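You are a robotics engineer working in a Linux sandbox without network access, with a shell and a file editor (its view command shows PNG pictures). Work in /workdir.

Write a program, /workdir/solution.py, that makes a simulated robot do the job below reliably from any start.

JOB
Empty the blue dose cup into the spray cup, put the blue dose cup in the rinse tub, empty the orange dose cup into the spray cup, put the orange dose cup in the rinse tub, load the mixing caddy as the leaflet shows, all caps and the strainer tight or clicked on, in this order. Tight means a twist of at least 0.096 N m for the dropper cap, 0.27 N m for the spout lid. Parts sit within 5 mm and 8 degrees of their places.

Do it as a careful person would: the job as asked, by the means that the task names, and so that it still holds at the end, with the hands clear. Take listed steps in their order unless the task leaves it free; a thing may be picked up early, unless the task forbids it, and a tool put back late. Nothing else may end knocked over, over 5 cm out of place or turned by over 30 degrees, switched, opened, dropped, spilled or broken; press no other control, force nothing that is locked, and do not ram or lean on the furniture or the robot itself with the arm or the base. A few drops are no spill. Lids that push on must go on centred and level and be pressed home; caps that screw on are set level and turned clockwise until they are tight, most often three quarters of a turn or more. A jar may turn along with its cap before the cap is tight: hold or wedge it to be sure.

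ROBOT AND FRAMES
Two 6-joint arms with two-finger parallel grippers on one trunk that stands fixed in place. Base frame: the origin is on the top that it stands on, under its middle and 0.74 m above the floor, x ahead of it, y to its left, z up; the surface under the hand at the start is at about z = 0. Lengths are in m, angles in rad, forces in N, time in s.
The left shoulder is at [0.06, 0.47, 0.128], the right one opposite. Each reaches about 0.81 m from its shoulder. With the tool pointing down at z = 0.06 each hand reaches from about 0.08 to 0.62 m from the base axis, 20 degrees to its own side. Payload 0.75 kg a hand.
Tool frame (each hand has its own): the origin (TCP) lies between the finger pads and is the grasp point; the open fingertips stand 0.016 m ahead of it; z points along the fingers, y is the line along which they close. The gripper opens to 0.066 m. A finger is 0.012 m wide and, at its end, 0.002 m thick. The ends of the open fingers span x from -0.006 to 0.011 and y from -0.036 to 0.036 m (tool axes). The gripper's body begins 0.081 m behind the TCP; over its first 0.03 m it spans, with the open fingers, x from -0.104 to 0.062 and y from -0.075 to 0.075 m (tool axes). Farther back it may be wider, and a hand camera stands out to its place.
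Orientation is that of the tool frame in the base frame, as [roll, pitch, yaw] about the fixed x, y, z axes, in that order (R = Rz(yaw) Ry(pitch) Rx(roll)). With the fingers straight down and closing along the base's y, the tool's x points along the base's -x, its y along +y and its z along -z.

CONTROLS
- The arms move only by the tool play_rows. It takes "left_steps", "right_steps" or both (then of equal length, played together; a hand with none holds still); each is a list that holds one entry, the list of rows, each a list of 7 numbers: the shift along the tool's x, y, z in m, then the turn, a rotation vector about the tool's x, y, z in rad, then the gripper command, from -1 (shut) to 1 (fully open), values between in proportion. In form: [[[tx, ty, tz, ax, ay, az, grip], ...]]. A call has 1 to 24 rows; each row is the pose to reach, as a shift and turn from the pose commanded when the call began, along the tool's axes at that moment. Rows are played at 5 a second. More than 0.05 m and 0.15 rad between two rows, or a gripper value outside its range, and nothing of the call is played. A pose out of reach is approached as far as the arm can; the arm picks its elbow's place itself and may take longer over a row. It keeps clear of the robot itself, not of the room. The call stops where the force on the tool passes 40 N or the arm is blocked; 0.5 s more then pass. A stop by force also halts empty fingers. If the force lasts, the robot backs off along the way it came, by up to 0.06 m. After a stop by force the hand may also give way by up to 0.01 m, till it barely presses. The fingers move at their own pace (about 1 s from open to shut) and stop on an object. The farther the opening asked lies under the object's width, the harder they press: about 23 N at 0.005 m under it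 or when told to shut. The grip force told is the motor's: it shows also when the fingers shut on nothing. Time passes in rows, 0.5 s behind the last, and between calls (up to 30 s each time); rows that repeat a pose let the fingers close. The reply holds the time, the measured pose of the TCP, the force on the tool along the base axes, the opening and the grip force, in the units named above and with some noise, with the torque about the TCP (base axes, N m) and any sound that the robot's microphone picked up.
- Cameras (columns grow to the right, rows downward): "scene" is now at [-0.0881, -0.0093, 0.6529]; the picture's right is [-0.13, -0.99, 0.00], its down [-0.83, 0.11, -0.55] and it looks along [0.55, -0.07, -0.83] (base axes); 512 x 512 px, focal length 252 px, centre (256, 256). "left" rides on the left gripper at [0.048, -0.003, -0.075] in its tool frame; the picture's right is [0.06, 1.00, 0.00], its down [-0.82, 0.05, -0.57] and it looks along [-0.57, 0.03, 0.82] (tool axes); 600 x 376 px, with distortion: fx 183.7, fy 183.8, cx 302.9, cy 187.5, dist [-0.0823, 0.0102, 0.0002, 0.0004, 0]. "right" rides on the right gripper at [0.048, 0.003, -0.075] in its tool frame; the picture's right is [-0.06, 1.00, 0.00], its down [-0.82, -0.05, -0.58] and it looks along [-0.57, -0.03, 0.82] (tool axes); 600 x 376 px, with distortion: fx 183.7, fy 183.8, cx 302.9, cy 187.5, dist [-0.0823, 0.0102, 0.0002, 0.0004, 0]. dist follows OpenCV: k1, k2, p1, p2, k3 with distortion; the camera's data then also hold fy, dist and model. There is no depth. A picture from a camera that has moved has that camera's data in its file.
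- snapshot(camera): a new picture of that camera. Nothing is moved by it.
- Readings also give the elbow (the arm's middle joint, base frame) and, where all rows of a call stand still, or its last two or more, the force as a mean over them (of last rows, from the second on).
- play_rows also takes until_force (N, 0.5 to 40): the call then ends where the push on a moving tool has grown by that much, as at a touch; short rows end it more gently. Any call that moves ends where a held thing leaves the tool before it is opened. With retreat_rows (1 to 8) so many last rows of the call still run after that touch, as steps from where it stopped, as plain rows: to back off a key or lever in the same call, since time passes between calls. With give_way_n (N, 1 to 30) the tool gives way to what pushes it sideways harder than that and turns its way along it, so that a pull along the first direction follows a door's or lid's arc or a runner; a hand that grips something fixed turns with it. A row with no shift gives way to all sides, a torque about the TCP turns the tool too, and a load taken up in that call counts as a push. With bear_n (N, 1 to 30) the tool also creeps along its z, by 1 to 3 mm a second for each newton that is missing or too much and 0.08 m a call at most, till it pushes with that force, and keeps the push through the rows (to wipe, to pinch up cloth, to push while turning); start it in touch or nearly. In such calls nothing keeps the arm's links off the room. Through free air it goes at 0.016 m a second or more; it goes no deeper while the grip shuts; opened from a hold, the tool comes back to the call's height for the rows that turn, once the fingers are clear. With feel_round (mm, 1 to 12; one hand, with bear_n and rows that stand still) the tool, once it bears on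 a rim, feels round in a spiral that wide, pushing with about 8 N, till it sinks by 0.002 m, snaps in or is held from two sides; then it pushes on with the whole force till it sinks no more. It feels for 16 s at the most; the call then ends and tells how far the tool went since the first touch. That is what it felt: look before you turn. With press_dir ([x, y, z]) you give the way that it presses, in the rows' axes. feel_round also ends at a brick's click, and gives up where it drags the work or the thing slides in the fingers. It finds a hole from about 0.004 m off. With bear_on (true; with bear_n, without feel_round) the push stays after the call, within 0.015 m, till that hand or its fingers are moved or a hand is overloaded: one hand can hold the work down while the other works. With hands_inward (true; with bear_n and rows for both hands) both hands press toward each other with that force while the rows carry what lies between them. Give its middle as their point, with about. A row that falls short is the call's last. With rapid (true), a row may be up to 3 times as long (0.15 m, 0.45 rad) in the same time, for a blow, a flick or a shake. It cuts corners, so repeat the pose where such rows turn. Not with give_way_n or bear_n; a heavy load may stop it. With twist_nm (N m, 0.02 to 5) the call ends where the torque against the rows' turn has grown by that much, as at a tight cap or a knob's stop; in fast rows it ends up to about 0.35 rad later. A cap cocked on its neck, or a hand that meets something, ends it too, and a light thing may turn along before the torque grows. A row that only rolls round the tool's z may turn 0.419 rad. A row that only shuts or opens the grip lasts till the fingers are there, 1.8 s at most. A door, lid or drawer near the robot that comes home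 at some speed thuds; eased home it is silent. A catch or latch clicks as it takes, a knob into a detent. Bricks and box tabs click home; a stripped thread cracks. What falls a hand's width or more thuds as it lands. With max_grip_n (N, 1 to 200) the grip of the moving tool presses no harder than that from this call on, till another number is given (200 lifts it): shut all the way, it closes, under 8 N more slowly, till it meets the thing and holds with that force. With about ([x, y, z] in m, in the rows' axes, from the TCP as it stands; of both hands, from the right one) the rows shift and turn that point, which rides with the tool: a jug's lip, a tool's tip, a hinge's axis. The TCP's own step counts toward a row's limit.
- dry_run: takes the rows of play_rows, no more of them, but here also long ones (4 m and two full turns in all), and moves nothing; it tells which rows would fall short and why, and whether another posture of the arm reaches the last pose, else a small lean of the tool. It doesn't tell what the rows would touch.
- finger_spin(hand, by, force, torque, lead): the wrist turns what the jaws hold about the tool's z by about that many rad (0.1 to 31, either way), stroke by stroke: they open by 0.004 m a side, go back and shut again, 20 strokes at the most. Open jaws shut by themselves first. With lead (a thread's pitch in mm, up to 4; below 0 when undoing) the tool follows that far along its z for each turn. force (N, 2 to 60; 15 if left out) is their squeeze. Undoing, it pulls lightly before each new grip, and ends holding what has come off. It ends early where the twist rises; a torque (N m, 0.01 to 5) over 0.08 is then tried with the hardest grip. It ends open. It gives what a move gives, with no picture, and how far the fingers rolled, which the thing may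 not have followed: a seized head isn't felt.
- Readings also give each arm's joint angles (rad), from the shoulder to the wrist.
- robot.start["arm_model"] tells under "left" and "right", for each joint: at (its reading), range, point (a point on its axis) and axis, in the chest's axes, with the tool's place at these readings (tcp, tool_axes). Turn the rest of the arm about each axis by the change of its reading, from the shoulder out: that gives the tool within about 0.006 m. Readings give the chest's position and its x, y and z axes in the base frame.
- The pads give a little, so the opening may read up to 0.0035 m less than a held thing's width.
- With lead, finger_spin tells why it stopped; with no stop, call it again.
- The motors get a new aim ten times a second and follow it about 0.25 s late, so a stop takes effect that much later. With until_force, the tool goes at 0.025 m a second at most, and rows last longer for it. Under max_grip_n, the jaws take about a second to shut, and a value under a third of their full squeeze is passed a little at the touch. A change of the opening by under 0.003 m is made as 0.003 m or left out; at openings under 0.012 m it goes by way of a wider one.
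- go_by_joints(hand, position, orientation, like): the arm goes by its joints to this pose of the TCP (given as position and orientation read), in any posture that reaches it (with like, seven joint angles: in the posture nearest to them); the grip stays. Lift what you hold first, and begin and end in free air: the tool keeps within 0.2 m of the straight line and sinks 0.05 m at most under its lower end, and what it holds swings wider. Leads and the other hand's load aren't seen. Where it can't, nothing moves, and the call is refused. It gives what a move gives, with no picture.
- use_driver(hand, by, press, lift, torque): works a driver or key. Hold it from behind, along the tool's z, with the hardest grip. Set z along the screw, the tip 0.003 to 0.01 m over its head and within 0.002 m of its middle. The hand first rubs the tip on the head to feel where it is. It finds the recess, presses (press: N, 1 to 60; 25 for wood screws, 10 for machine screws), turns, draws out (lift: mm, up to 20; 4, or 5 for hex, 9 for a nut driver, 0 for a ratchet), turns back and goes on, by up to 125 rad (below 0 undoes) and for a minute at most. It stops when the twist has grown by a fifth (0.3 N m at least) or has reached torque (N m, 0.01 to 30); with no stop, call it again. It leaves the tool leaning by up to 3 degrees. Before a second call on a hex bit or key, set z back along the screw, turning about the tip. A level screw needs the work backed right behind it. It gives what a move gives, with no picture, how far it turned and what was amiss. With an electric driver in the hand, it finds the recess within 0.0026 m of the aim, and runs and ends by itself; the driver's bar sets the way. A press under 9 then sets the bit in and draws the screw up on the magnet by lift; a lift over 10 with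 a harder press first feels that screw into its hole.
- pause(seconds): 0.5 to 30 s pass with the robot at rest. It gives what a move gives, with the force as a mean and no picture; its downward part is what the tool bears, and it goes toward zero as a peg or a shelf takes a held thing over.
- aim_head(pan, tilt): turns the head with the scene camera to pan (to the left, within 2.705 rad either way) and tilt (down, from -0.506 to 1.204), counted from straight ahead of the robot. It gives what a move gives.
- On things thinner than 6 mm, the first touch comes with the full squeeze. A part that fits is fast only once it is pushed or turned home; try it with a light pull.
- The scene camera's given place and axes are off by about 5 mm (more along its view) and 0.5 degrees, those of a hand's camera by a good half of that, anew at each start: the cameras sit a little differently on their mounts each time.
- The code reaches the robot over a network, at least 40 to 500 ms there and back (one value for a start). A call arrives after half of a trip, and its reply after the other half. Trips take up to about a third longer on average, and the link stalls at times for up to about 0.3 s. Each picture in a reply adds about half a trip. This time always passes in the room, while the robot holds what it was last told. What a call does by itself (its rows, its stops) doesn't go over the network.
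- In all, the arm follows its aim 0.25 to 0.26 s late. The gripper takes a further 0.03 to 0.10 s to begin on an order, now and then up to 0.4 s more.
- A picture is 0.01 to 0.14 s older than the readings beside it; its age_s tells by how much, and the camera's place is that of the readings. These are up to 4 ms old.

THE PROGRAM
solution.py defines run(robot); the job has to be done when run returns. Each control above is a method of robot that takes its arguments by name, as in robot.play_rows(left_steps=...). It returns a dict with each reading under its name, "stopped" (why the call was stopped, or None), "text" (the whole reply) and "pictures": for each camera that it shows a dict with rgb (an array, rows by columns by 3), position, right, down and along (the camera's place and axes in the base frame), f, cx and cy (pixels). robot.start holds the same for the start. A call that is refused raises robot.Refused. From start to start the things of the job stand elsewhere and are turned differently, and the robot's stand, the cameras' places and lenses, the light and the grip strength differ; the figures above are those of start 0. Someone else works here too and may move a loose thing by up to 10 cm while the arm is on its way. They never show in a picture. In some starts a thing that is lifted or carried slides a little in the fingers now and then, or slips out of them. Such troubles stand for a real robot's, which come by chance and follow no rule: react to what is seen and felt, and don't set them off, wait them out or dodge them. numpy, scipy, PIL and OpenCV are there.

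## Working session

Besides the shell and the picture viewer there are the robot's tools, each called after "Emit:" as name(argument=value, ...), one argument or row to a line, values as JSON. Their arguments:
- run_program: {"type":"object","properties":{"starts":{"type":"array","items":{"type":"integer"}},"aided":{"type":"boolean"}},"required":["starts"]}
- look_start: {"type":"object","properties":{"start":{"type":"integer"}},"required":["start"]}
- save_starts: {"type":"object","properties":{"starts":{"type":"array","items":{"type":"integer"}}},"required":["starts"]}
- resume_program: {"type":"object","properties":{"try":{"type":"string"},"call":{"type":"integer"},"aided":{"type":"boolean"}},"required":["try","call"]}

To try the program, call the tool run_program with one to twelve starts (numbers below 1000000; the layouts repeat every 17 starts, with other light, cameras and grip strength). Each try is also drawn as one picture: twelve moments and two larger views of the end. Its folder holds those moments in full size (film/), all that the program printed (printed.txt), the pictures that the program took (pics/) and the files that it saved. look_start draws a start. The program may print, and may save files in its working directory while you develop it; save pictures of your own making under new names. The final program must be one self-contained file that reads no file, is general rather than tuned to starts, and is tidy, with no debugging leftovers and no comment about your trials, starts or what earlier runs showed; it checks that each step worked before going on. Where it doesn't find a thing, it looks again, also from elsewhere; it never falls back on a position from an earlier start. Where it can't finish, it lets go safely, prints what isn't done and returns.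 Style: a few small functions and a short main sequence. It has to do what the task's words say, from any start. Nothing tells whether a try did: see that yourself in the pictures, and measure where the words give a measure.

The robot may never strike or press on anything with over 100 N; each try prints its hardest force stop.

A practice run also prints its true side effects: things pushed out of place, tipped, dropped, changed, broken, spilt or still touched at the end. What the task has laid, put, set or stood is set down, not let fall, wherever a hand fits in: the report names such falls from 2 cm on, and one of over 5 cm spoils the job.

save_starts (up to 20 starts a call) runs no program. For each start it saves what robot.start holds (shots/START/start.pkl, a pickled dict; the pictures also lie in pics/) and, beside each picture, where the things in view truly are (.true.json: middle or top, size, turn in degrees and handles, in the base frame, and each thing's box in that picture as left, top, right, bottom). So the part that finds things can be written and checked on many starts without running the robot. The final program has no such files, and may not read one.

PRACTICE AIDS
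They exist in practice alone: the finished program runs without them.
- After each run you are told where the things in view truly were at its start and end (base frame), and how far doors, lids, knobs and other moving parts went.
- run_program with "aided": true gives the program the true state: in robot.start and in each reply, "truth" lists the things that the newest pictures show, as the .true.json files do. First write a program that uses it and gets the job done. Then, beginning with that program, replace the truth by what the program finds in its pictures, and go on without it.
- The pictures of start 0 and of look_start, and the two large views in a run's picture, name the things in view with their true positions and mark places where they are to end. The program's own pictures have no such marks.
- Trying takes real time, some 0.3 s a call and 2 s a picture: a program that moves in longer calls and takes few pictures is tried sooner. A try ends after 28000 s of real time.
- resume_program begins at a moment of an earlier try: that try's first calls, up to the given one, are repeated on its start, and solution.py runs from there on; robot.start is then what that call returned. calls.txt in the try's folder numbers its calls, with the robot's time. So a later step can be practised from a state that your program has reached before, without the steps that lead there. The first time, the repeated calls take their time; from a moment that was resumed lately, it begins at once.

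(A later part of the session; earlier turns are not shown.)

View /workdir/view/sheet.png

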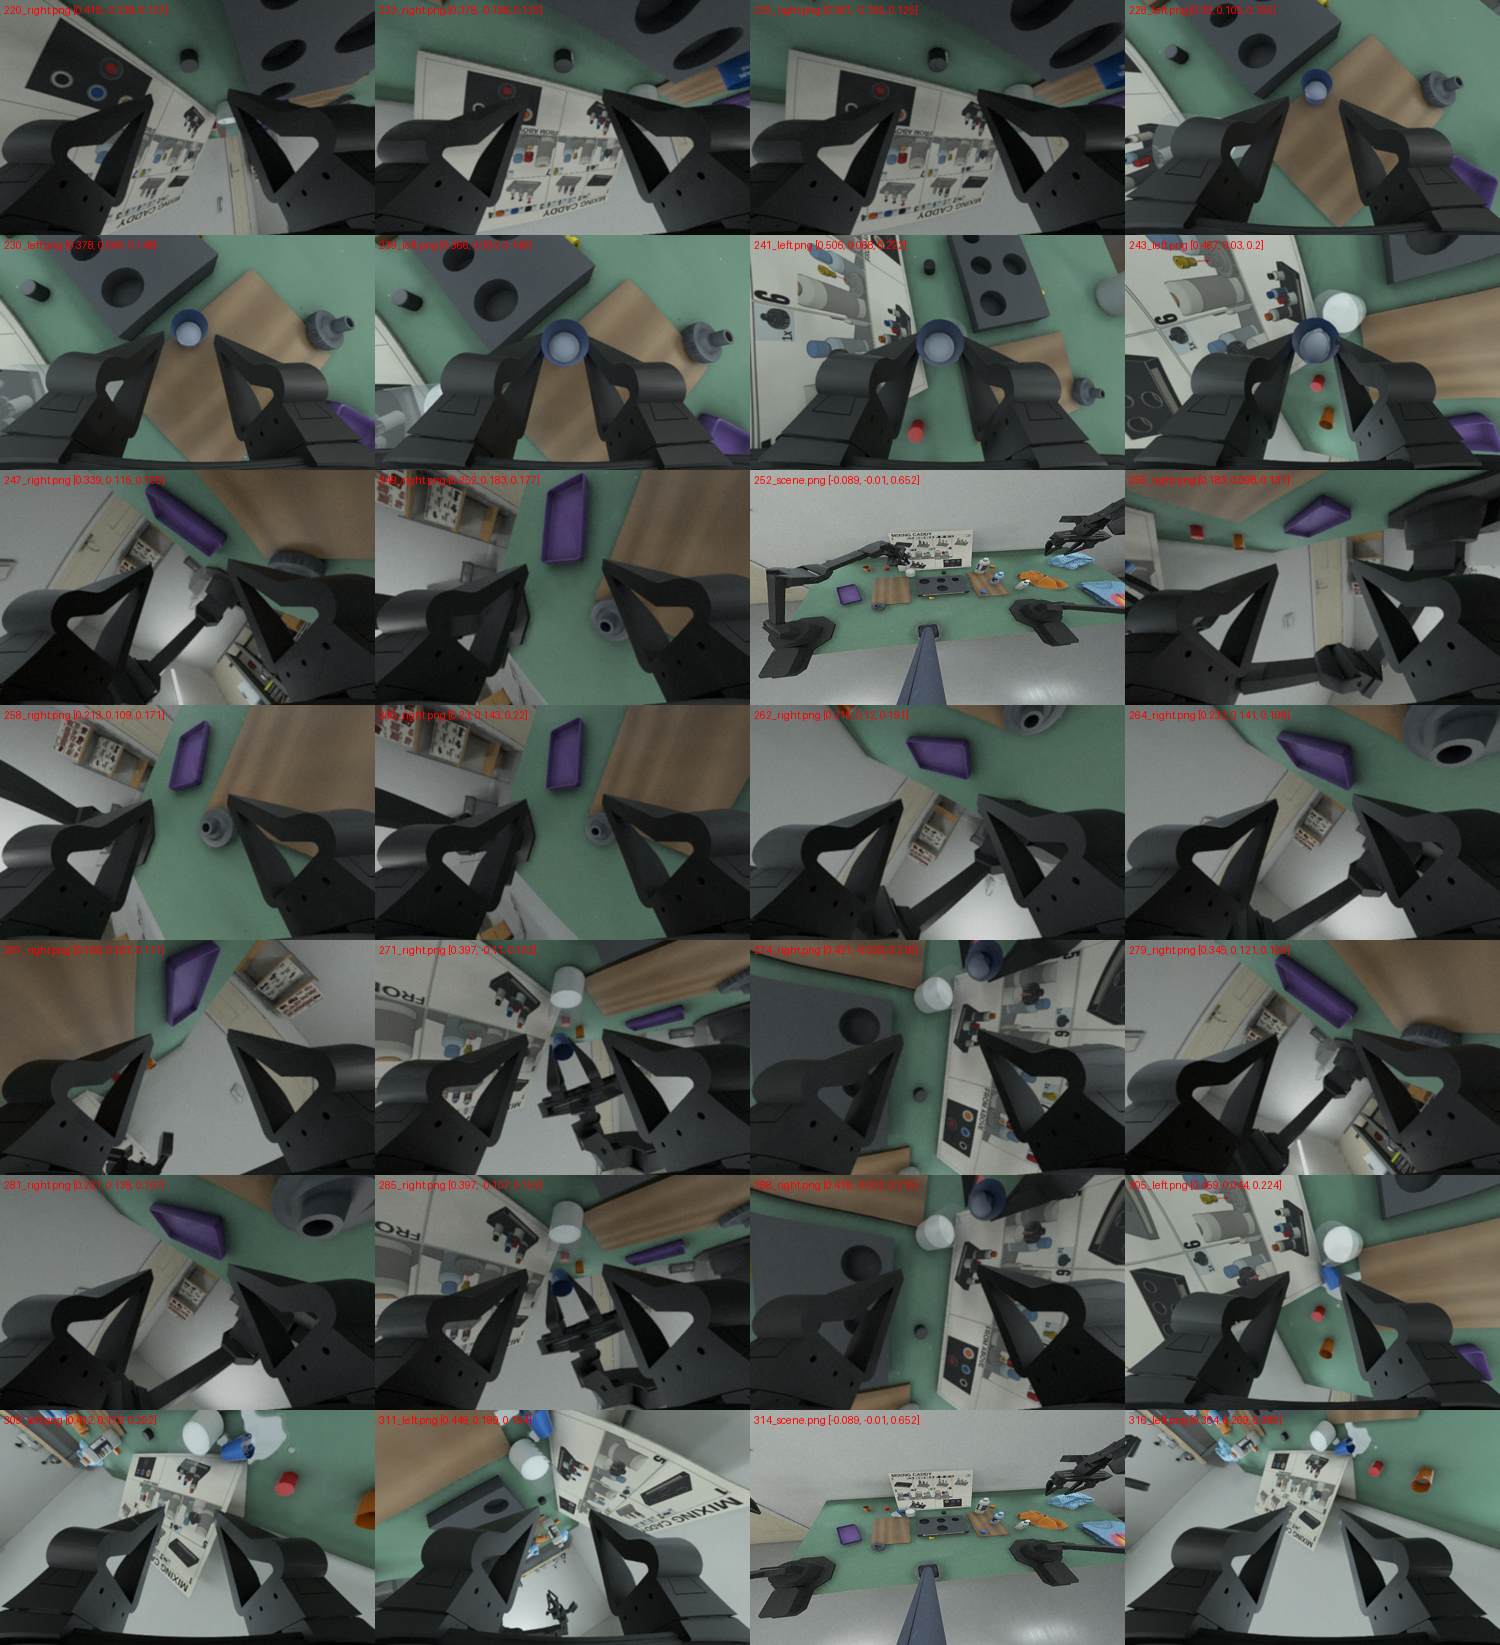

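```bash
cd /workdir; cat dev/stub.py; cat dev/lg.sh dev/su.sh; wc -l src/*.py
```

```text
import sys
sys.path.insert(0,'/workdir/dev')
from full import run
#!/bin/bash
# lg.sh RUN_startS from to [exclude regex]
awk -v a=$2 -v b=$3 '{n=substr($0,2,4)+0} /^\[/{if(n>=a&&n<=b)print}' /workdir/runs/$1/out.txt | grep -vE "would fall short|every row is in reach|CHECK|TEXT stopped|${4:-settle|fingers}" | sed -E 's/; the commanded.*//; s/dtool \[[^]]*\]//; s/  +/ /g; s/stopped in row/row/' | cut -c1-${W:-190}
#!/bin/bash
# su.sh RUN [starts]: summary of troubles
r=$1; shift
for d in $(if [ $# -gt 0 ]; then for s in "$@"; do echo /workdir/runs/${r}_start$s; done; else ls -d /workdir/runs/${r}_start*; fi); do echo "== $(basename $d) $(grep -c . $d/out.txt)"; grep -E "STEP|TROUBLE|GIVING|STOPPED|Traceback|Error|DONE" $d/out.txt | grep -v "torque grew" | sed -E 's/; the commanded pose.*//; s/ real [0-9]+//; s/  +/ /g' | awk '/STEP/{s=$0; next} {if(s){print s; s=""} k=$0; sub(/^\[[ 0-9]*\]/,"",k); if(k==p){n++}else{if(n)print "   x" n+1; n=0; print "   " $0}; p=k} END{if(n)print "   x" n+1}' | cut -c1-150; done
   153 src/p1_geometry.py
   187 src/p2_shapes.py
    73 src/p2b_things.py
   194 src/p3_vision.py
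   508 src/p4_world.py
   241 src/p5_motion.py
   189 src/p6_looking.py
   484 src/p7_handling.py
   191 src/p8_closing.py
   115 src/p9_job.py
  2335 total
```

```bash
cd /workdir; cat src/p6*.py
```

```text
# ---------------------------------------------------------------- looking

TOUR = ((0.33, 0.06, 0.28), (0.48, 0.25, 0.27), (0.33, 0.38, 0.25), (0.15, 0.2, 0.25),
        (0.2, 0.02, 0.25), (0.42, 0.05, 0.26), (0.33, 0.05, 0.3), (0.35, 0.25, 0.33))


class Cell:
    """The robot with what it believes."""

    def __init__(self, robot):
        belief = Belief()
        self.robot, self.arms = robot, [Arm(robot, belief, name) for name in SHOULDERS]
        self.world, self.view = World(belief, self.arms), None
        self.arms[0].partner, self.arms[1].partner = self.arms[::-1]
        for camera in *self.arms, self.world.head:
            camera.gain = white_balance(robot.start["pictures"][camera.name]["rgb"])

    def picture(self, camera):
        self.view = self.world.view(camera, self.robot.snapshot(camera=camera.name)["pictures"][camera.name])
        if camera in self.arms:
            camera.q = self.view.setting
        return self.view

    def look(self, camera, *focus, vague=False):
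        """Takes a picture and corrects the belief with it; gives for each thing the share of its outline that was found."""
        world = self.world
        camera.forget_posture()
        view, before = self.picture(camera), world.belief.saved()
        shares = world.correct(view, world.known(), vague_slot=camera.slot if vague else None)
        shares.pop(world["leaflet"], None)
        strays = [thing for thing, share in shares.items()
                  if share < (WELL_FOUND_SHARE if thing in focus or thing.holder else FOUND_SHARE)]
        if strays and not vague:
            world.belief.restore(before)
            world.correct(view, [thing for thing in world.known() if thing not in strays])
            shares.update({thing: world.follow_up(thing, view) for thing in strays if thing in focus or not thing.rides})
        for thing, share in shares.items():
            thing.doubted = share < (0.6 if thing.doubted else MISSED_SHARE)
        return shares

    def aim(self, arm, target, distance, earlier=(), side=None):
        """Points a hand's camera at a place."""
        travel(self.world, arm, *islice(viewpoints(self.world, arm, np.asarray(target), distance, earlier, side), 0, 24, 3))

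    def free_arms(self, near=0):
        """The arms that hold nothing, the one nearer to a place first."""
        return sorted((arm for arm in self.arms if not self.world.load_of(arm)), key=lambda arm: norm(arm.told_shoulder[:3, 3] - near))

    def rest(self, *arms):
        """Takes some free arms, or all, out of the way, the higher hand first."""
        for arm in 2 * sorted(arms or self.free_arms(), key=lambda arm: -arm.tool[2, 3]):
            if effort(arm.q, HOME) > 0.1:
                with suppress(Trouble):
                    travel(self.world, arm, HOME)

    @contextmanager
    def wary_of(self, thing):
        """Keeps the hands above a thing that may be anywhere."""
        self.rest()
        self.world.unseen_height = thing.shape.height + 0.01
        try:
            yield
        finally:
            self.world.unseen_height = 0


def tour(cell, vague_looks=0):
    """Pictures of the whole table from the free hands."""
    views = []
    for arm in cell.free_arms():
        postures = []
        for x, y, distance in TOUR:
            with suppress(Trouble):
                cell.aim(arm, (x, y * np.sign(arm.told_shoulder[Y, 3]), 0), distance + cell.world.whims() / 30, postures)
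                cell.look(arm, vague=len(postures) < vague_looks)
                postures.append(arm.q)
                views.append(cell.view)
        cell.rest(arm)
    return views


def look_round(cell, place, distance, count):
    """Pictures of a place from several sides, from the nearest free hand that can take them."""
    views = []
    for arm in cell.free_arms(place):
        with suppress(Trouble):
            while len(views) < count:
                if arm.partner in cell.free_arms():
                    cell.rest(arm.partner)
                cell.aim(arm, place, distance, [view.setting for view in views if view.camera is arm])
                cell.look(arm)
                views.append(cell.view)
    return views


def find_furniture(cell):
    """Finds caddy, boards and tub in the scene picture: the cups' board is left of the caddy, the bottles' right of it."""
    world, view = cell.world, cell.picture(cell.world.head)
    for name in FLOOR_HEIGHTS:
        low, high = TABLE_LOW.copy(), TABLE_HIGH.copy()
        if name.endswith("board"):
            (low if name == "cup board" else high)[Y] = world["caddy"].middle[Y]
        for pose, _ in world.search(world[name], [view], low, high):
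            world[name].put(pose, world.resting_spread(world[name], 8 * MM))
    world.correct(view, world.known())
    for flat in world.known():
        world.unsettle(flat)
    return view


def survey(cell):
    """Looks over the whole table with both hands, which also shows the errors of arms and cameras, and finds all things."""
    world = cell.world
    for arm in cell.arms:
        arm.follow([HOME])
    views = [find_furniture(cell), *tour(cell, vague_looks=3)]
    world.correct(views[0], world.known())
    for view in views:
        view.refresh()
    world.locate([world[name] for name in FLOOR_HEIGHTS if not world[name].known], views)
    world.locate([world["leaflet"]], views, low=world["caddy"].middle[:2] + (0.08, -0.4))
    world.locate([world[name] for name in PARTS], views)
    world.unseen_height = 0
    for thing in sorted((world[name] for name in PARTS), key=lambda thing: (not thing.known, thing.middle[Y])):
        with suppress(Trouble):
            find(cell, thing)


def inspect(cell, thing):
    """Looks at a thing closely from two sides and decides anew how it rests; tells how surely it is there, more so if seated."""
    world = cell.world
    views = look_round(cell, thing.middle, 0.07 + 1.2 * thing.shape.reach, 2) or [cell.picture(world.head)]
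    world.reconsider(thing, views, thing.middle, 0.025)
    thing.doubted = False
    return world.agreement(thing, views) + 0.33 * bool(thing.base)


def hollowness(view, end, radius):
    """How much darker than its rim the end of a cap is inside, on both sides of the line of sight."""
    face, arc = along(end[:3, 3], end[:3, 2], view.eye - end[:3, 3]), radius * circle(36)[6:13]
    return 1 - max(view.brightness(carry(face, 0.5 * side)) / (view.brightness(carry(face, 0.88 * side)) + 1) for side in (arc, -arc))


def find_open_end(cell, cap):
    """Looks at those ends of a loose cap that can be seen, and turns the belief over if its top is the hollow one."""
    turned_over, evidence = shift(z=cap.shape.height) @ turn(X, np.pi), 0
    for end, sign in (turned_over, 1), (np.eye(4), -1):
        for arm in cell.free_arms(cap.middle):
            with suppress(Trouble):
                cell.aim(arm, (cap.pose @ end)[:3, 3], 0.08, side=-(cap.pose @ end)[:3, 2])
                cell.look(arm, cap)
                evidence += sign * (hollowness(cell.view, cap.pose @ end, cap.shape.radius) - 0.27)
                break
    if evidence > 0:
        cap.put(cap.pose @ turned_over, spread(MM, 0.5 * MM, DEG, DEG))


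def hunt(cell, thing, place, reach, ruled_out, best):
    """Looks over an area and inspects the likeliest places there; gives the better of that find and the best so far."""
    world = cell.world
    views = [cell.picture(world.head), *(tour(cell) if reach == 1 else look_round(cell, place, 0.24, 4))]
    for _ in range(3):
        thing.known = False
        world.reconsider(thing, views, place, reach, ruled_out)
        if not thing.known:
            break
        ruled_out.append(thing.middle)
        best = max(best, (inspect(cell, thing), thing.saved()), key=lambda found: found[0])
        if best[0] > SURE_SHARE:
            break
    thing.restore(best[1])
    return best


def find(cell, thing):
    """Makes sure where a thing is: looks where it was last seen, then round that place, then over the whole table."""
    place, ruled_out = thing.middle, []
    with cell.wary_of(thing) if thing.doubted else nullcontext():
        best = thing.known and inspect(cell, thing), thing.saved()
    for reach, enough in [(0.14, SURE_SHARE)] * thing.known + [(1, SURE_SHARE), (1, LIKELY_SHARE)]:
        if best[0] < enough:
            with cell.wary_of(thing):
                best = hunt(cell, thing, place, reach, ruled_out, best)
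    if best[0] < LIKELY_SHARE and not thing.base:
        raise Trouble(f"the {thing.name} is nowhere to be seen")
    if thing.name in (*DROPPER_CAPS, "dust cap") and not thing.base:
        find_open_end(cell, thing)
```

```bash
cd /workdir; cat src/p7*.py
```

```text
# ---------------------------------------------------------------- choosing grips and places

PAD_MIDDLE, GRIP_SPREAD = 2.5 * MM, np.array([1.5 * MM, 0.5 * MM, 1.5 * MM, 1.5 * DEG, 3 * DEG, 1.5 * DEG])
FINGERTIPS, AJAR = shift(-3.5 * MM, 0, -0.016), 0.03
MIDDLE_OF_REACH = np.array([0.26, 0, 0])
AZIMUTHS = turn(Z, np.arange(0, 360, 10) * DEG)


@dataclass(eq=False)
class Grip:
    """The tool's pose on a round thing, the width between the fingers there, and how wide they open and how hard they press."""
    pose: np.ndarray
    width: float
    opening: float
    force: float
    cost: float


def grips(name, height, depth, leans, force=200, cost=0.0, slack=14):
    """Grips across a thing at a height in mm, which lies at a depth ahead of the TCP; the first lean on its axis is the best."""
    shape = SHAPES[name]
    width = 2 * np.interp(height * MM, shape.z, shape.r)
    return [Grip(shift(z=height * MM) @ turn(Y, np.pi + lean * DEG) @ shift(-PAD_MIDDLE * min(abs(lean) / 30, 1), 0, -depth * MM),
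                 width, min(width + slack * MM, OPENING), force, cost + abs(lean - leans[0]) / 40) for lean in leans]


def end_grips(name, depth, slack=12):
    """Grips on both ends of a thing that lies."""
    length = SHAPES[name].height
    return [Grip(shift(z=length / 2) @ turn(X, side * np.pi / 2) @ shift(-PAD_MIDDLE, 0, -depth * MM),
                 length, length + slack * MM, force=200, cost=2) for side in (1, -1)]


def cap_grips(name, height):
    return (grips(name, height - 8, 8, (0, 12, -12)) + grips(name, height - 6.5, 10, (30, -30, 45, -45, 60, -60), cost=1)
            + grips(name, height / 2, 10, (135, -135), cost=1) + end_grips(name, 8))


def bottle_grips(name, waist):
    return (grips(name, SHAPES[name].height / MM - 8, 8, (0, 15, -15, 30, -30))
            + grips(name, waist, 2, (50, -50, 65, -65, 40, -40), cost=1.5)
            + grips(name, 0.71 * waist, 8, (70, -70, 90, -90, 115, -115, 50, -50), cost=2, slack=10)
            + grips(name, 0.5 * waist, 8, (70, -70, 90, -90, 115, -115), cost=2, slack=10))


GRIPS = {
    **{state + name: bottle_grips(state + name, waist) for name, waist in zip(BOTTLES, (92, 72, 58)) for state in ("", "capped ")},
    **{name: cap_grips(name, 19) for name in DROPPER_CAPS},
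    **{name: grips(name, 29, 6, (40, 30, -40, -30, -55, 15, 0), force=7) for name in DOSE_CUPS},
    "spray cup": grips("spray cup", 68, 4, (0, 15, -15, 30, -30, 45, -45), force=14),
    "capped spray cup": grips("capped spray cup", 99, 10, (0, 12, -12, 25, -25, 40, -40)),
    "spout lid": grips("spout lid", 28, 11, (0, 12, -12, 25, -25)),
    "strainer": (grips("strainer", 18.5, 12, (45, -45, 55, -55, 35, -35, 0, 80, -80, 100, -100, 135, -135), slack=11)
                 + end_grips("strainer", 13, slack=9)),
    "dust cap": cap_grips("dust cap", 28),
}


@dataclass
class Seat:
    """Where a thing belongs: a pose on another thing, or on the table, and how far it goes in after the first touch."""
    base: Thing
    offset: np.ndarray
    depth: float = 0.0

    @property
    def pose(self):
        return self.base.pose @ self.offset if self.base else self.offset

    def moved(self, step):
        return Seat(self.base, self.offset @ step, self.depth)

    def miss(self, thing):
        """Where a thing's foot is, seen from the seat."""
        return (inverse(self.pose) @ thing.pose)[:3, 3]

    def holds(self, thing):
        miss, lean = self.miss(thing), tilt_of(inverse(self.pose) @ thing.pose)
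        most_miss, most_lean = (4 * MM, 6 * DEG) if self.depth else (15 * MM, 15 * DEG)
        return norm(miss[:2]) < most_miss and -9 * MM < miss[Z] < 3.5 * MM and lean < most_lean and not thing.holder


@contextmanager
def imagined(thing, seat):
    """Has a thing on a seat for the time being."""
    kept = thing.anchor, thing.holder, thing.base
    thing.anchor, thing.holder, thing.base = seat.offset @ inverse(thing.local_pose) @ thing.anchor, None, seat.base
    yield
    thing.anchor, thing.holder, thing.base = kept


def posture_cost(q):
    """Low where the joints are far from their limits and the wrist is not wound up; high at the limits, endless beyond."""
    spare = limit_room(q)
    cost = 0.25 * q[..., 3] ** 2 + 0.06 * q[..., 5] ** 2 + 2 * np.maximum(0.45 - spare, 0) + 6 * (spare < 0)
    return np.where(spare > -0.03, cost, np.inf)


def tightness_cost(gaps):
    return np.where(gaps > 0.5 * MM, 0.4 / np.maximum(gaps / MM, 0.5) ** 0.5, np.inf)


def holding_costs(world, arm, thing, seat, hold, opening):
    """For each azimuth of a hold, how awkward it is to have a thing on a seat, to back off from it and to lift it."""
    tools = seat.pose @ AZIMUTHS @ hold
    q = arm.joints_to(np.array([tools, tools @ shift(z=-0.05), shift(z=0.02 + seat.depth) @ tools]))
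    costs = posture_cost(q[0]) + np.where(limit_room(q[1:]).min(0) > -0.05, 0, np.inf)
    lever = norm(seat.pose[:2, 2] * (hold[2, 3] - 0.44 * thing.shape.height)) * (thing.name.endswith(BOTTLES) and lies(seat.pose))
    costs += np.where((tilt_of(tools) > 100 * DEG) & (lever < 0.022), 8 * tools[:, 2, 1] ** 2 + 120 * lever, np.inf)
    fine = np.isfinite(costs)
    if fine.any():
        gaps = room(world, arm, q[:, fine], opening, without=[thing]) - [[0], [4 * MM], [2 * MM]]
        costs[fine] += tightness_cost(gaps.min(0)) + 2 * (arm.body_gap(q[1, fine], opening) < SAFE_BODY_GAP)
    return costs + world.whims() + world.whims(len(costs)) / 2


def gripped_at(thing, arm, grip):
    """The tool's pose on a thing in a grip: as it is if the arm holds it so, else as it should be."""
    return inverse(thing.local_pose) if thing.holder is arm and grip is arm.grip else grip.pose


def grip_costs(world, thing, seat):
    """How awkward it is to hold a thing on a seat, for each arm, grip and azimuth."""
    return np.array([[holding_costs(world, arm, thing, seat, gripped_at(thing, arm, grip), grip.opening) + grip.cost / 2
                      for grip in GRIPS[thing.name]] for arm in world.arms])


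@dataclass
class Hold:
    """An arm with a grip at one azimuth of a thing, or at several in the order of a clockwise turn."""
    arm: Arm
    grip: Grip
    poses: np.ndarray
    slant: float = 0.0


def standoff(distance, slant):
    """The tool drawn back from a thing, straight or at a slant along the gap between the fingers."""
    return shift(distance * np.sin(slant), 0, -distance * np.cos(slant))


def taking_costs(world, thing):
    """How awkward it is, for each arm and grip, to take a thing from where it is; if it is held, only that grip is to be had."""
    if thing.holder:
        return np.where([[arm is thing.holder and grip is arm.grip for grip in GRIPS[thing.name]] for arm in world.arms], 0, np.inf)
    return grip_costs(world, thing, Seat(None, thing.pose)).min(-1)


def choose_hold(world, thing, later_costs):
    """The best hold on a thing where it is, given what each arm and grip will cost later on; None if there is none."""
    costs = grip_costs(world, thing, Seat(None, thing.pose)) + later_costs[..., None]
    for arm, number, azimuth in zip(*np.unravel_index(cheapest(costs.ravel())[:40], costs.shape)):
        grip = GRIPS[thing.name][number]
        if world.arms[arm].is_allowed(thing.pose @ AZIMUTHS[azimuth] @ grip.pose, grip.opening, 6 * MM):
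            return Hold(world.arms[arm], grip, AZIMUTHS[azimuth] @ grip.pose)
    return None


def free_seats(world, thing, near):
    """Resting poses on the bare table and the boards, with room around them, those near a place first."""
    spots = grid(np.arange(0.13, 0.45, 0.02), np.arange(-0.34, 0.35, 0.02), [0])
    floors = world.floor_under(spots[:, None] + (thing.shape.radius + 0.012) * circle(12))
    spots = spots[(np.ptp(floors, axis=1) == 0) & (floors[:, 0] < 0.01)]
    gaps = clearance(spots[:, None] + UP * 0.025 + thing.shape.radius * circle(12), world.obstacles(thing)).min(1)
    spots = spots[np.argsort(norm(spots[:, :2] - near) - 6 * gaps)[:np.sum(gaps > 0.015)]]
    for _ in range(6):
        if len(spots):
            yield Seat(None, world.resting(thing, spots[:1], False)[0])
            spots = spots[norm(spots - spots[0]) > 0.06]


def stopover_seats(world, thing):
    """Free seats near the middle; a thing that does not stand may also be laid down, with any heading."""
    seats = list(free_seats(world, thing, (0.27, np.clip(thing.middle[Y], -0.1, 0.1))))
    spots = np.array([[*seat.pose[:2, 3], heading] for seat in seats for heading in np.arange(0, 360, 90) * DEG])
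    poses = world.resting(thing, spots.reshape(-1, 3), True)
    skins = carry(poses, thing.shape.skin)
    free = (np.ptp(world.floor_under(skins), axis=1) == 0) & (clearance(skins, world.obstacles(thing)).min(1) > 0.012)
    lying = [Seat(None, pose) for pose in poses[free][:12]]
    return seats * (thing.name != "strainer") + lying * bool(lies(thing.pose) or thing.name == "strainer")


def stopover(world, thing, final_costs):
    """A seat to which a thing can be brought and from which it can be gripped so as to go on, with each grip's cost there."""
    seats, first_costs = stopover_seats(world, thing), taking_costs(world, thing)
    costs = [grip_costs(world, thing, seat).min(-1) for seat in seats]
    totals = [(first_costs + cost).min() + min((cost + final_costs).min(), 50) + tilt_of(seat.pose)
              for seat, cost in zip(seats, costs)]
    if not np.isfinite(min(totals, default=np.inf)):
        raise Trouble(f"neither hand can take the {thing.name} anywhere")
    return seats[np.argmin(totals)], costs[np.argmin(totals)]


def turned_seat(world, arm, thing, seat):
    """The seat, spun about its axis so that the arm gets the held thing there best."""
    hold = inverse(thing.local_pose)
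    costs = holding_costs(world, arm, thing, seat, hold, arm.grip.opening)
    if not np.isfinite(costs.min()):
        raise Trouble(f"the {arm.name} arm cannot bring the {thing.name} to its place")
    return seat.moved(AZIMUTHS[np.argmin(costs + 0.15 * effort(arm.q, arm.joints_to(seat.pose @ AZIMUTHS @ hold)))])


# ---------------------------------------------------------------- picking and placing

def confirm(cell, arm, thing, *around):
    """Looks from where the hand is and makes sure that a thing, and others if in view, are still there; tells how far it has moved."""
    before, shares = thing.middle, cell.look(arm, thing, *around)
    moved = norm(thing.middle - before)
    for seen in (thing, *around):
        share = max(shares.get(part, part not in thing.stack()) for part in seen.stack())
        if share < FOUND_SHARE or moved > 0.015 and not thing.holder:
            seen.doubted = True
            raise Trouble(f"the {seen.name} is not where it was")
    return moved


def approach(cell, thing, hold):
    """Brings the open fingers round a thing, looking on the way."""
    arm = hold.arm
    arm.opening = hold.grip.opening
    travel(cell.world, arm, arm.joints_to(thing.pose @ hold.poses @ standoff(0.05, hold.slant)))
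    confirm(cell, arm, thing)
    arm.settle(thing.pose @ hold.poses @ standoff(0.026, hold.slant), 1.5 * MM)
    confirm(cell, arm, thing)
    arm.settle(thing.pose @ hold.poses, 0.8 * MM)


def squeeze(arm, thing, grip):
    arm.set_fingers(0, grip.force)
    if not -6 * MM < arm.width - grip.width < 3 * MM:
        raise Trouble(f"the fingers did not get the {thing.name}")


def pick(cell, thing, hold):
    """Grips a thing, which centres it between the fingers, and lifts it; if it slides far, it is put back."""
    arm, grip = hold.arm, hold.grip
    approach(cell, thing, hold)
    base, height = thing.base, thing.middle[Z]
    error = gap(arm.tool, thing.pose @ hold.poses) * (1, 0, 1, 0, 1, 0)
    squeeze(arm, thing, grip)
    thing.put(arm.tool @ nudge(error) @ inverse(hold.poses), GRIP_SPREAD, arm)
    arm.grip = grip
    arm.glide(shift(z=0.02) @ arm.tool)
    if confirm(cell, arm, thing) > 0.011:
        arm.glide(shift(z=height - thing.middle[Z]) @ arm.tool, 0.004, free=False)
        let_go(cell, thing, base)
        raise Trouble(f"the {thing.name} slides in the fingers")


def tool_for(thing, seat, height):
    """The tool's pose at which the held thing is at a height over its seat."""
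    return shift(z=height) @ seat.pose @ inverse(thing.local_pose)


def lower(thing, seat):
    """Lowers a held thing step by step; false if it meets something before it is on its seat."""
    arm = thing.holder
    arm.settle(tool_for(thing, seat, seat.depth + 2.5 * MM), 0.6 * MM if seat.depth else 1.5 * MM, thing.local_pose[:3, 3])
    for height in [*np.arange(seat.depth - 5 * MM, MM, -9 * MM), -2 * MM]:
        for further in 0, 1.5 * MM, 3 * MM:
            arm.glide(tool_for(thing, seat, height - further), 0.004, free=False)
            if (thing.pose - seat.pose)[Z, 3] < max(height, 0) + 3 * MM:
                break
        else:
            return False
    return True


def set_down(cell, thing, seat):
    """Carries a held thing over a seat, lines it up, with the other hand's camera if it has to fit, and lowers it."""
    world, arm, helper, postures = cell.world, thing.holder, thing.holder.partner, []
    thing.goal = seat = turned_seat(world, arm, thing, seat)
    around = [seat.base] if seat.base else []
    travel(world, arm, arm.joints_to(tool_for(thing, seat, seat.depth + 0.02)))
    for attempt in range(7):
        confirm(cell, arm, thing, *around)
        if seat.depth:
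            arm.settle(tool_for(thing, seat, seat.depth + 6 * MM), MM, thing.local_pose[:3, 3])
            if attempt < 2:
                with suppress(Trouble):
                    cell.aim(helper, seat.pose[:3, 3] + UP * seat.depth, 0.07 + thing.shape.reach, postures)
                    postures.append(helper.q)
            if cell.look(helper if postures else arm).get(thing, 1) < MISSED_SHARE:
                raise Trouble(f"the {thing.name} is not where the hand should have it")
        arrived = lower(thing, seat.moved(shift(*(attempt > 1) * MM * circle(5)[attempt % 5])))
        for base in around:
            base.jostle()
        if arrived:
            return
        arm.glide(tool_for(thing, seat, seat.depth + 6 * MM))
    raise Trouble(f"the {thing.name} does not go onto its place")


def back_off(arm, opening, slant=0):
    """Takes the strain out of the arm, opens the fingers and draws them away."""
    arm.follow([arm.q], free=False)
    arm.set_fingers(opening)
    arm.glide(arm.tool @ standoff(0.04, slant), 0.01)


def let_go(cell, thing, base=None):
    arm = thing.holder
    thing.put(thing.pose, spread(1.2 * MM, 2 * MM, 2 * DEG, 2 * DEG), base=base)
    if thing.rides:
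        thing.put(base.pose @ shift(z=thing.local_pose[Z, 3]), spread(0.4 * MM, 2 * MM, DEG, 0), base=base)
        base.jostle()
    back_off(arm, arm.grip.opening)
    confirm(cell, arm, thing)
    cell.rest()


def hover(cell, arm, thing, hold):
    """Brings the fingertips to just above a place on a thing, and shuts them after a look between them."""
    arm.opening = AJAR
    travel(cell.world, arm, arm.joints_to(shift(z=0.025) @ thing.pose @ hold))
    confirm(cell, arm, thing)
    arm.set_fingers(0)
    arm.settle(shift(z=3 * MM) @ thing.pose @ hold, MM)


def lift_off(cell, arm):
    arm.glide(shift(z=0.03) @ arm.tool, 0.01)
    arm.opening = OPENING
    cell.rest()


def rolling_tools(thing, side):
    """Paths on which the edge of the fingertips rolls a lying thing to one side, for some postures of the hand."""
    shape = thing.shape
    belly = along(carry(thing.pose, UP[None] * shape.z[shape.r > 0.95 * shape.radius].mean())[0], UP, side)
    for first, lean, roll in grid([-25, -10, 5], [25, 15, 35], [0, 180]) * DEG:
        angles = np.linspace(first, 30 * DEG, 6)
        edges = belly @ shift(shape.radius * (angles - first + np.sin(angles)), 0, shape.radius * np.cos(angles))
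        yield edges @ turn(Y, np.pi + lean) @ shift(6.5 * MM) @ turn(Z, roll) @ FINGERTIPS


def roll_away(cell, thing):
    """Rolls a thing that lies where no hand can take it a little toward the side with more room."""
    world, side = cell.world, unit(np.cross(thing.pose[:3, 2], UP))
    skin, walls, inward = carry(thing.pose, thing.shape.skin), world.obstacles(thing), MIDDLE_OF_REACH - thing.middle
    side = max((side, -side), key=lambda way: clearance(skin + 0.015 * way, walls).mean() + way @ inward / 100)
    plans = list(product(rolling_tools(thing, side) if lies(thing.pose) else [], world.arms))
    paths = [(arm, arm.joints_to(tools)) for tools, arm in plans]
    costs = [posture_cost(q).max() + tightness_cost(room(world, arm, q, AJAR, without=[thing]).min()) for arm, q in paths]
    for tools, arm in (plans[number] for number in cheapest(costs + np.arange(len(plans)) / 10 + world.whims(len(plans)))):
        if arm.is_allowed(tools[0], AJAR, 3 * MM):
            holds = inverse(thing.pose) @ tools
            hover(cell, arm, thing, holds[0])
            arm.go(arm.joints_to(shift(z=-1.5 * MM) @ thing.pose @ holds), 0.003, push=-3 * UP)
            thing.put(shift(*thing.shape.radius * side) @ thing.pose, world.resting_spread(thing, 5 * MM))
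            lift_off(cell, arm)
            return find(cell, thing)
    raise Trouble(f"neither hand can get at the {thing.name}")


def first_hold(world, thing, later_costs):
    """The best hold for what is to come, or else one that gets a thing to a stopover; None if there is neither."""
    with suppress(Trouble):
        return choose_hold(world, thing, later_costs) or choose_hold(world, thing, stopover(world, thing, later_costs)[1])
    return None


def take_for(cell, thing, later_costs):
    """Gets a thing into a hand, with a grip that suits what is to come; sets it down and grips anew if need be."""
    world = cell.world
    for _ in range(7):
        costs = later_costs()
        if not thing.holder:
            hold = first_hold(world, thing, costs)
            if not hold:
                roll_away(cell, thing)
                continue
            pick(cell, thing, hold)
        if np.isfinite(taking_costs(world, thing) + costs).any():
            return
        set_down(cell, thing, stopover(world, thing, costs)[0])
        let_go(cell, thing)
    raise Trouble(f"no grip on the {thing.name} suits")


def put(cell, thing, seat):
    """Brings a thing to a seat, unless it is there already."""
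    if not seat.holds(thing):
        take_for(cell, thing, lambda: grip_costs(cell.world, thing, seat).min(-1))
        set_down(cell, thing, seat)
        let_go(cell, thing, seat.base)
    if not seat.holds(thing):
        raise Trouble(f"the {thing.name} does not sit right")


def keep(cell, thing, seat):
    """Looks whether a thing is still on its seat, and puts it back if not."""
    find(cell, thing)
    cell.rest()
    put(cell, thing, seat)


def make_room(cell, thing, cost):
    """Moves a thing to a free seat if what is to be done with it costs much, and much less there."""
    world, cost_here = cell.world, cost()
    if cost_here < 6:
        return
    best, taking = (cost_here - 2, None), taking_costs(world, thing)
    for seat in free_seats(world, thing, MIDDLE_OF_REACH[:2]):
        with imagined(thing, seat):
            total = cost() + (taking + grip_costs(world, thing, seat).min(-1)).min() / 4
        if total < best[0]:
            best = total, seat
    if best[1]:
        put(cell, thing, best[1])


# ---------------------------------------------------------------- pouring

POUR_TILTS = np.arange(0, 126, 12.5) * DEG


def pouring_tools(dose, cup, hold, heading, side):
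    """The tool's poses as a dose cup tips, toward a heading and over a side of its rim, into the cup's mouth."""
    mouth = carry(cup.pose, UP[None] * cup.shape.height)[0] + UP * cup.shape.radius * np.sin(tilt_of(cup.pose)) / 2
    heights = 14 * MM + 36 * MM * np.maximum(np.cos(POUR_TILTS), 0) ** 2
    lips = (shift(*mouth) @ turn(Z, heading))[..., None, :, :] @ shift(-6 * MM, 0, heights) @ turn(Y, POUR_TILTS)
    return lips @ (shift(-dose.shape.radius, 0, -dose.shape.height) @ turn(Z, side) @ hold)[..., None, :, :]


def plan_pour(world, arm, dose, cup, hold, width):
    """The cost, heading and side of the best pour with a hold; the liquid runs out between the fingers."""
    closing = np.arctan2(hold[1, 1], hold[0, 1])
    heading, side = grid(np.arange(0, 360, 15) * DEG, np.array([60, 90, 120, -60, -90, -120]) * DEG - closing).T
    q = arm.joints_to(pouring_tools(dose, cup, hold, heading, side))
    costs = posture_cost(q).max(-1) + np.where(np.abs(np.diff(q, axis=1)).max((1, 2)) < 0.6, 0, np.inf) + np.cos(side + closing) ** 2
    plans = [(np.inf, None, None)]
    for best in cheapest(costs)[:20]:
        spare = room(world, arm, q[best], width, (dose, inverse(hold))).min()
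        if spare > 2 * MM:
            plans.append((costs[best] + 6 * (spare < 4.5 * MM), heading[best], side[best]))
        if spare > 4.5 * MM:
            break
    return min(plans, key=lambda plan: plan[0])


def pouring_costs(world, dose, cup):
    return np.array([[plan_pour(world, arm, dose, cup, gripped_at(dose, arm, grip), grip.width)[0] for grip in GRIPS[dose.name]]
                     for arm in world.arms])


def pour(cell, dose, cup):
    """Tips a held dose cup over the cup, looking while it is still too upright to run, and lets it drain."""
    world, arm = cell.world, dose.holder
    cost, *way = plan_pour(world, arm, dose, cup, inverse(dose.local_pose), arm.width)
    if not np.isfinite(cost):
        raise Trouble(f"the {dose.name} cannot be tipped over the {cup.name}")

    def path():
        return arm.joints_to(pouring_tools(dose, cup, inverse(dose.local_pose), *way))

    travel(world, arm, arm.joints_to(shift(z=0.012) @ arm.tool_at(path()[0])))
    confirm(cell, arm, dose, cup)
    arm.go(path()[:4], 0.015)
    confirm(cell, arm, dose, cup)
    arm.settle(arm.tool_at(path()[3]), 2 * MM)
    arm.go(path()[4:], 0.008)
    cell.robot.pause(seconds=5)
    confirm(cell, arm, dose)
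    cup.refill(4 * MM)
    tilt = tilt_of(dose.pose)
    arm.go(path()[::-1], 0.02)
    if tilt < 105 * DEG:
        raise Trouble(f"the {dose.name} did not tip far enough")


def empty(cell, dose, cup, next_seat):
    """Empties a dose cup into the cup, if possible with a grip that also gets it to its next seat."""
    world = cell.world

    def costs():
        return pouring_costs(world, dose, cup) + np.minimum(grip_costs(world, dose, next_seat).min(-1), 10)

    if not dose.holder:
        make_room(cell, cup, lambda: costs().min())
    take_for(cell, dose, costs)
    pour(cell, dose, cup)
```

```bash
cd /workdir; cat src/p9*.py; cat src/p2b*.py; cat dev/full.py
```

```text
# ---------------------------------------------------------------- the job

TRIES = 6


def height_over_floor(world, thing):
    skin = carry(thing.pose, thing.shape.skin)
    return (skin[:, Z] - world.floor_under(skin)).min()


def park(cell, thing):
    """Puts a held thing down by touch, on a free seat if it can get there."""
    world, arm = cell.world, thing.holder
    with suppress(Trouble):
        seat = turned_seat(world, arm, thing, stopover(world, thing, 0)[0])
        travel(world, arm, arm.joints_to(tool_for(thing, seat, 0.025)))
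    height = height_over_floor(world, thing) + 5 * MM
    with suppress(Trouble):
        lower(thing, Seat(None, shift(z=-height) @ thing.pose, height))
    with suppress(Trouble):
        let_go(cell, thing)
    thing.doubted = True
    with suppress(Trouble):
        find(cell, thing)


def recover(cell, keep_load):
    """Frees the hands from what they touch and takes them out of the way, with a load that they still have or after parking it."""
    world = cell.world
    for arm in sorted(cell.arms, key=lambda arm: -arm.tool[2, 3]):
        load = world.load_of(arm)
        if load and arm.width < 0.6 * arm.grip.width:
            load.put(shift(z=-height_over_floor(world, load)) @ load.pose, spread(4 * MM, 2 * MM, 3 * DEG, 0))
            load.doubted, load, arm.opening = True, None, arm.grip.opening
        with suppress(Trouble):
            if load and keep_load:
                load.loosen(SLIDE_SPREAD)
                raised = arm.joints_to(shift(z=0.04) @ arm.tool)
                travel(world, arm, *(raised * (share, 1, 1, 1, 1, 1) for share in (0.4, 0.7, 1)))
                cell.look(arm, load)
            elif not load and room(world, arm, arm.q) < 0.01:
                back_off(arm, max(arm.width + 0.014, arm.opening))
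    cell.rest()
    for arm in cell.arms:
        if world.load_of(arm) and not keep_load:
            park(cell, world.load_of(arm))


def review(cell, needed):
    """Looks for the things that a step needs if they are in doubt, and for all others that pictures did not bear out."""
    for thing in list(cell.world.things.values()):
        if thing in needed and not thing.known or thing.doubted and not thing.holder:
            try:
                find(cell, thing)
            except Trouble:
                if thing in needed:
                    raise
    cell.rest()


def attempt(cell, action, *arguments):
    """Does a step; after a mishap it frees the hands, looks where the things are, and tries again."""
    things = [item.base if isinstance(item, Seat) else item for item in arguments]
    for failures in range(TRIES):
        cell.world.whim = max(failures - 1, 0)
        try:
            if failures:
                recover(cell, keep_load=failures % 3)
            review(cell, things)
            return action(cell, *arguments)
        except (Trouble, cell.robot.Refused) as trouble:
            reason = trouble
            for thing in things:
                thing.doubted = True
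    raise Trouble(reason)


def steps_of_job(world):
    """The steps in their order, each as its words, an action and the action's arguments."""
    cup, caddy, tub = world["spray cup"], world["caddy"], world["rinse tub"]
    seats = {name: Seat(caddy, shift(x, y, floor), caddy.shape.height - floor) for name, (x, y, _, floor) in HOLES.items()}
    seats.update({name: Seat(tub, shift(x, 0, FLOOR_HEIGHTS[tub.name])) for name, x in zip(DOSE_CUPS, (0.035, -0.035))})

    def placing(name, action=put):
        return f"{action.__name__} the {name} in the {seats[name].base.name}", action, world[name], seats[name]

    for name in DOSE_CUPS:
        yield f"empty the {name}", empty, world[name], cup, seats[name]
        yield placing(name)
    for jars in BOTTLES, [cup.name]:
        yield from map(placing, jars)
        for name in jars:
            yield f"screw the {THREADS[name].cap} on the {name}", close, world[name], world[THREADS[name].cap]
            yield placing(name, keep)
    spout = SHAPES["capped spray cup"].height
    yield "click the strainer in", click_on, world["strainer"], Seat(cup, shift(z=spout - 8.5 * MM), 8.5 * MM)
    yield "click the dust cap on", click_on, world["dust cap"], Seat(cup, shift(z=spout - 9 * MM), 18 * MM)
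    yield from (placing(name, keep) for name in seats)


def run(robot):
    cell = Cell(robot)
    steps = list(steps_of_job(cell.world))
    try:
        survey(cell)
        while steps:
            attempt(cell, *steps[0][1:])
            steps.pop(0)
    except (Trouble, robot.Refused) as trouble:
        with suppress(robot.Refused):
            recover(cell, keep_load=False)
        print(f"Giving up, as {trouble}. Not done: " + "; ".join(step[0] for step in steps))
    cell.rest()


def dose_cup(colour):
    return Lathe((0, 0, 0, colour), (14, 0, 0.5, colour), (17.6, 44, 0, colour), (0, 44, 0, colour))


def bottle(radius, shoulder, neck_foot, neck_radius, collar_top, height, colour, collar, *labels):
    return Lathe((0, 0, 0, colour), (radius, 0, 2.5, colour), *((radius, z, 0, band) for z, band in labels),
                 (radius, shoulder, 3, colour), (neck_radius, neck_foot, 0, collar), (neck_radius, collar_top, 0, colour),
                 (neck_radius, height, 0.3, colour), (0, height, 0, colour))


def plain_cap(radius, height, colour):
    return Lathe((0, 0, 0, colour), (radius, 0, 0.3, colour), (radius, height, 1, colour), (0, height, 0, colour))


@dataclass
class Thread:
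    """The cap that belongs on a jar, how far it overlaps the jar when set on and when tight, and the twist to reach."""
    cap: str
    loose: float
    tight: float
    torque: float


HOLES = {"reducer": (0.038, 0.080, 0.0265, 0.008), "gloss": (0.038, -0.005, 0.022, 0.008),
         "paint": (0.038, -0.080, 0.019, 0.008), "spray cup": (-0.038, 0.0, 0.027, 0.008)}
FLATS = {
    "caddy": Block(*levels(160, 250, 0, 32), SLATE, BLACK, tuple(HOLES.values())),
    "cup board": Block(*levels(250, 180, 0, 8), WOOD, WOOD),
    "bottle board": Block(*levels(250, 160, 0, 8), WOOD, WOOD),
    "rinse tub": Tub(160, 90, 22, 4, PURPLE),
    "leaflet": Block((0, 0, 190, -210, 210), (266, 130, 134, -210, 210), WHITE, WHITE),
}
PARTS = {
    "reducer": bottle(25.6, 122.3, 128.5, 11.6, 137.7, 148, WHITE, ORANGE, (40, GREY), (100, WHITE)),
    "gloss": bottle(21.1, 92.4, 98.5, 10.6, 107.8, 118, SKY, BLUE, (31.5, GREY), (70, SKY)),
    "paint": bottle(18.1, 70.5, 77.5, 9.6, 86.5, 97, WHITE, BLACK),
    "spray cup": ClearCup(26, 82, 44),
    "blue dose cup": dose_cup(BLUE),
    "orange dose cup": dose_cup(ORANGE),
    "spout lid": Lathe((0, 0, 0, GREY), (29.9, 0, 0.5, GREY), (29.9, 13.8, 1, GREY), (20, 13.8, 0, GREY), (16, 20, 0, GREY),
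                       (10, 20, 0, GREY), (10, 34, 0.3, GREY), (6.5, 34, 0, BLACK), (0, 34, 0, BLACK)),
    "orange cap": plain_cap(14.65, 19, ORANGE),
    "blue cap": plain_cap(13.65, 19, BLUE),
    "black cap": plain_cap(12.65, 19, BLACK),
    "dust cap": plain_cap(13.7, 28.3, RED),
    "strainer": Lathe((0, 0, 0, YELLOW), (6.1, 0, 0.5, YELLOW), (6.1, 13.3, 0, YELLOW), (8.5, 13.3, 0, YELLOW),
                      (8.5, 22.3, 0.3, YELLOW), (0, 22.3, 0, YELLOW)),
}
BOTTLES, DROPPER_CAPS = ("reducer", "gloss", "paint"), ("orange cap", "blue cap", "black cap")
THREADS = {**{jar: Thread(cap, 10.5 * MM, 14.5 * MM, 0.17) for jar, cap in zip(BOTTLES, DROPPER_CAPS)},
           "spray cup": Thread("spout lid", 6 * MM, 10.5 * MM, 0.31)}
SHAPES = {**FLATS, **PARTS, **{"capped " + jar: Capped(PARTS[jar], PARTS[thread.cap], PARTS[jar].height - thread.tight)
                               for jar, thread in THREADS.items()}}
DOSE_CUPS = ("blue dose cup", "orange dose cup")
OPEN_CUPS = (*DOSE_CUPS, "spray cup", "capped spray cup")
FINGERS = [(sign, Block((z0, x0, x1, *sorted((sign * y0, sign * y1))), (z1, x2, x3, *sorted((sign * y2, sign * y3))), spacing=spacing))
           for sign in (1, -1) for z0, x0, x1, y0, y1, z1, x2, x3, y2, y3, spacing in
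           ((-45, -23, 25, 6, 27, 16, -3, 10.5, 0, 3, (30, 30, 7)), (-78, -24, 24, 6, 28, -45, -23, 25, 6, 27, 25))]
HAND_BLOCKS = [Block((z0, x0, x1, -half, half), (z1, x2, x3, -half, half)) for z0, x0, x1, z1, x2, x3, half in
               ((-97, -28, 28, -77, -28, 28, 75), (-133, -80, -25, -113, -111, -25, 22), (-113, -111, -70, -94, -104, -96, 22),
                (-93, 28, 63, -72, 28, 63, 12), (-130, -37, 20, -97, -37, 20, 20), (-215, -32, 36, -130, -36, 38, 36))]
FOREARM_BLOCK = Block((-30, -28, 28, -36, 36), (325, -28, 28, -36, 36), spacing=35)
UPPER_ARM_BLOCK = Block((0, -25, 25, -45, 45), (320, -25, 80, -45, 45), spacing=30)
PEDESTAL = Lathe((0, 0, 0, BLACK), (106, 0, 0, BLACK), (106, 9, 0, BLACK), (72, 9, 0, BLACK), (72, 160, 0, BLACK), (0, 160, 0, BLACK))
POLE_FOOT, POLE = plain_cap(52, 30, SLATE), Block((0, -34, 34, -30, 30), (560, -125, -80, -24, 24))
FIXTURES = [(PEDESTAL, shift(*place[:2])) for place in SHOULDERS.values()] + [(POLE_FOOT, shift()), (POLE, shift())]
TABLE_LOW, TABLE_HIGH = np.array([-0.04, -0.70]), np.array([0.72, 0.54])
FLOOR_HEIGHTS = {"caddy": 0.032, "cup board": 0.008, "bottle board": 0.008, "rinse tub": 0.004}
STANDING_OR_LYING = ((False, [0]), (True, np.arange(0, 360, 15) * DEG))
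WAYS_TO_REST = {**{name: ((False, np.arange(-24, 25, 4) * DEG),) for name in FLATS},
                "rinse tub": ((False, np.arange(-90, 90, 6) * DEG),), "spout lid": STANDING_OR_LYING[:1]}
# dev: the whole job with tracing and a checkpoint before each step
from tr import *
CFG=json.load(open('/workdir/dev/cfg.json'))
_rec=World.reconsider
def reconsider(self,thing,views,place,reach,*a):
    p=thing.pose; _rec(self,thing,views,place,reach,*a); g=gap(p,thing.pose)
    if np.abs(g).max()>1e-9: note('reconsidered',thing.name,(p[:3,3]).round(3),round(tilt_of(p)/DEG),'->',thing.pose[:3,3].round(3),round(tilt_of(thing.pose)/DEG))
    if reach>.1 or CFG.get('keep_views'): os.makedirs('views',exist_ok=True); c=G['cell']; R=c.robot; c.robot=None; [setattr(a,'robot',None) for a in c.arms]; pickle.dump((c,thing,views),open(f'views/{R.n}_{thing.name}.pkl','wb')); c.robot=R; [setattr(a,'robot',R) for a in c.arms]
World.reconsider=reconsider
_pt=lib.plan_twist
def plan_twist(*a):
    r=_pt(*a); note('plan_twist',short(r)); return r
lib.plan_twist=plan_twist
_lr=lib.look_round
def look_round(cell,*a):
    G['views']=_lr(cell,*a); return G['views']
lib.look_round=look_round
_in=lib.inspect
def inspect(cell,thing):
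    r=_in(cell,thing); v=G['views']
    if v: note('INSPECTED',thing.name,'%.2f'%r,'agree %.2f rate %.2f'%(cell.world.agreement(thing,v),cell.world.rate(thing,thing.pose[None],v)[0]),'base' if thing.base else '',(truth_gap(thing) or [''])[0])
    return r
lib.inspect=inspect
_holds=Seat.holds
def holds(self,thing):
    r=_holds(self,thing); m=self.miss(thing)
    if norm(m)<.03 and not thing.holder: note('HOLDS',thing.name,bool(r),(m*1000).round(1),'lean %.1f'%(tilt_of(inverse(self.pose)@thing.pose)/DEG),(truth_gap(thing) or [''])[0])
    return r
Seat.holds=holds
for n in ('roll_away',): wrap(lib,n)
START=int(os.getcwd().split('start')[-1]) if 'start' in os.getcwd() else 0
def gaps(cell):
    note('GAPS',' '.join(f'{abbr(t.name)}:{truth_gap(t)[0]},{truth_gap(t)[2]}/{truth_gap(t)[3]}' for t in cell.world.known(PARTS) if truth_gap(t)))
@guarded
def run(robot):
    cell=begin(robot,CFG.get('ck')); R=G['R']
    if not CFG.get('ck'): cell.steps=list(steps_of_job(cell.world)); cell.number=0
    only=CFG.get('steps',{}); only=only.get(str(START%17),only.get('*'))
    try:
        if not CFG.get('ck'): lib.survey(cell); note('FOUND',' '.join(f'{abbr(t.name)}:{t.middle.round(3)},{tilt_of(t.pose)/DEG:.0f}' if t.known else abbr(t.name)+':MISSING' for t in cell.world.things.values())); gaps(cell)
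        while cell.steps and cell.number<CFG.get('until',99):
            if only is not None and cell.number not in only: cell.steps.pop(0); cell.number+=1; continue
            checkpoint(cell,str(cell.number)); note('STEP',cell.number,cell.steps[0][0],'real',round(time.time()-T0))
            attempt(cell,*cell.steps[0][1:]); cell.steps.pop(0); cell.number+=1
        print('DONE',cell.number); note('DONE')
    except (Trouble,robot.Refused) as trouble:
        note('GIVING UP',trouble); print('GIVING UP at',cell.number,trouble)
        with suppress(robot.Refused): lib.recover(cell,False)
    cell.rest(); checkpoint(cell,'end')
```

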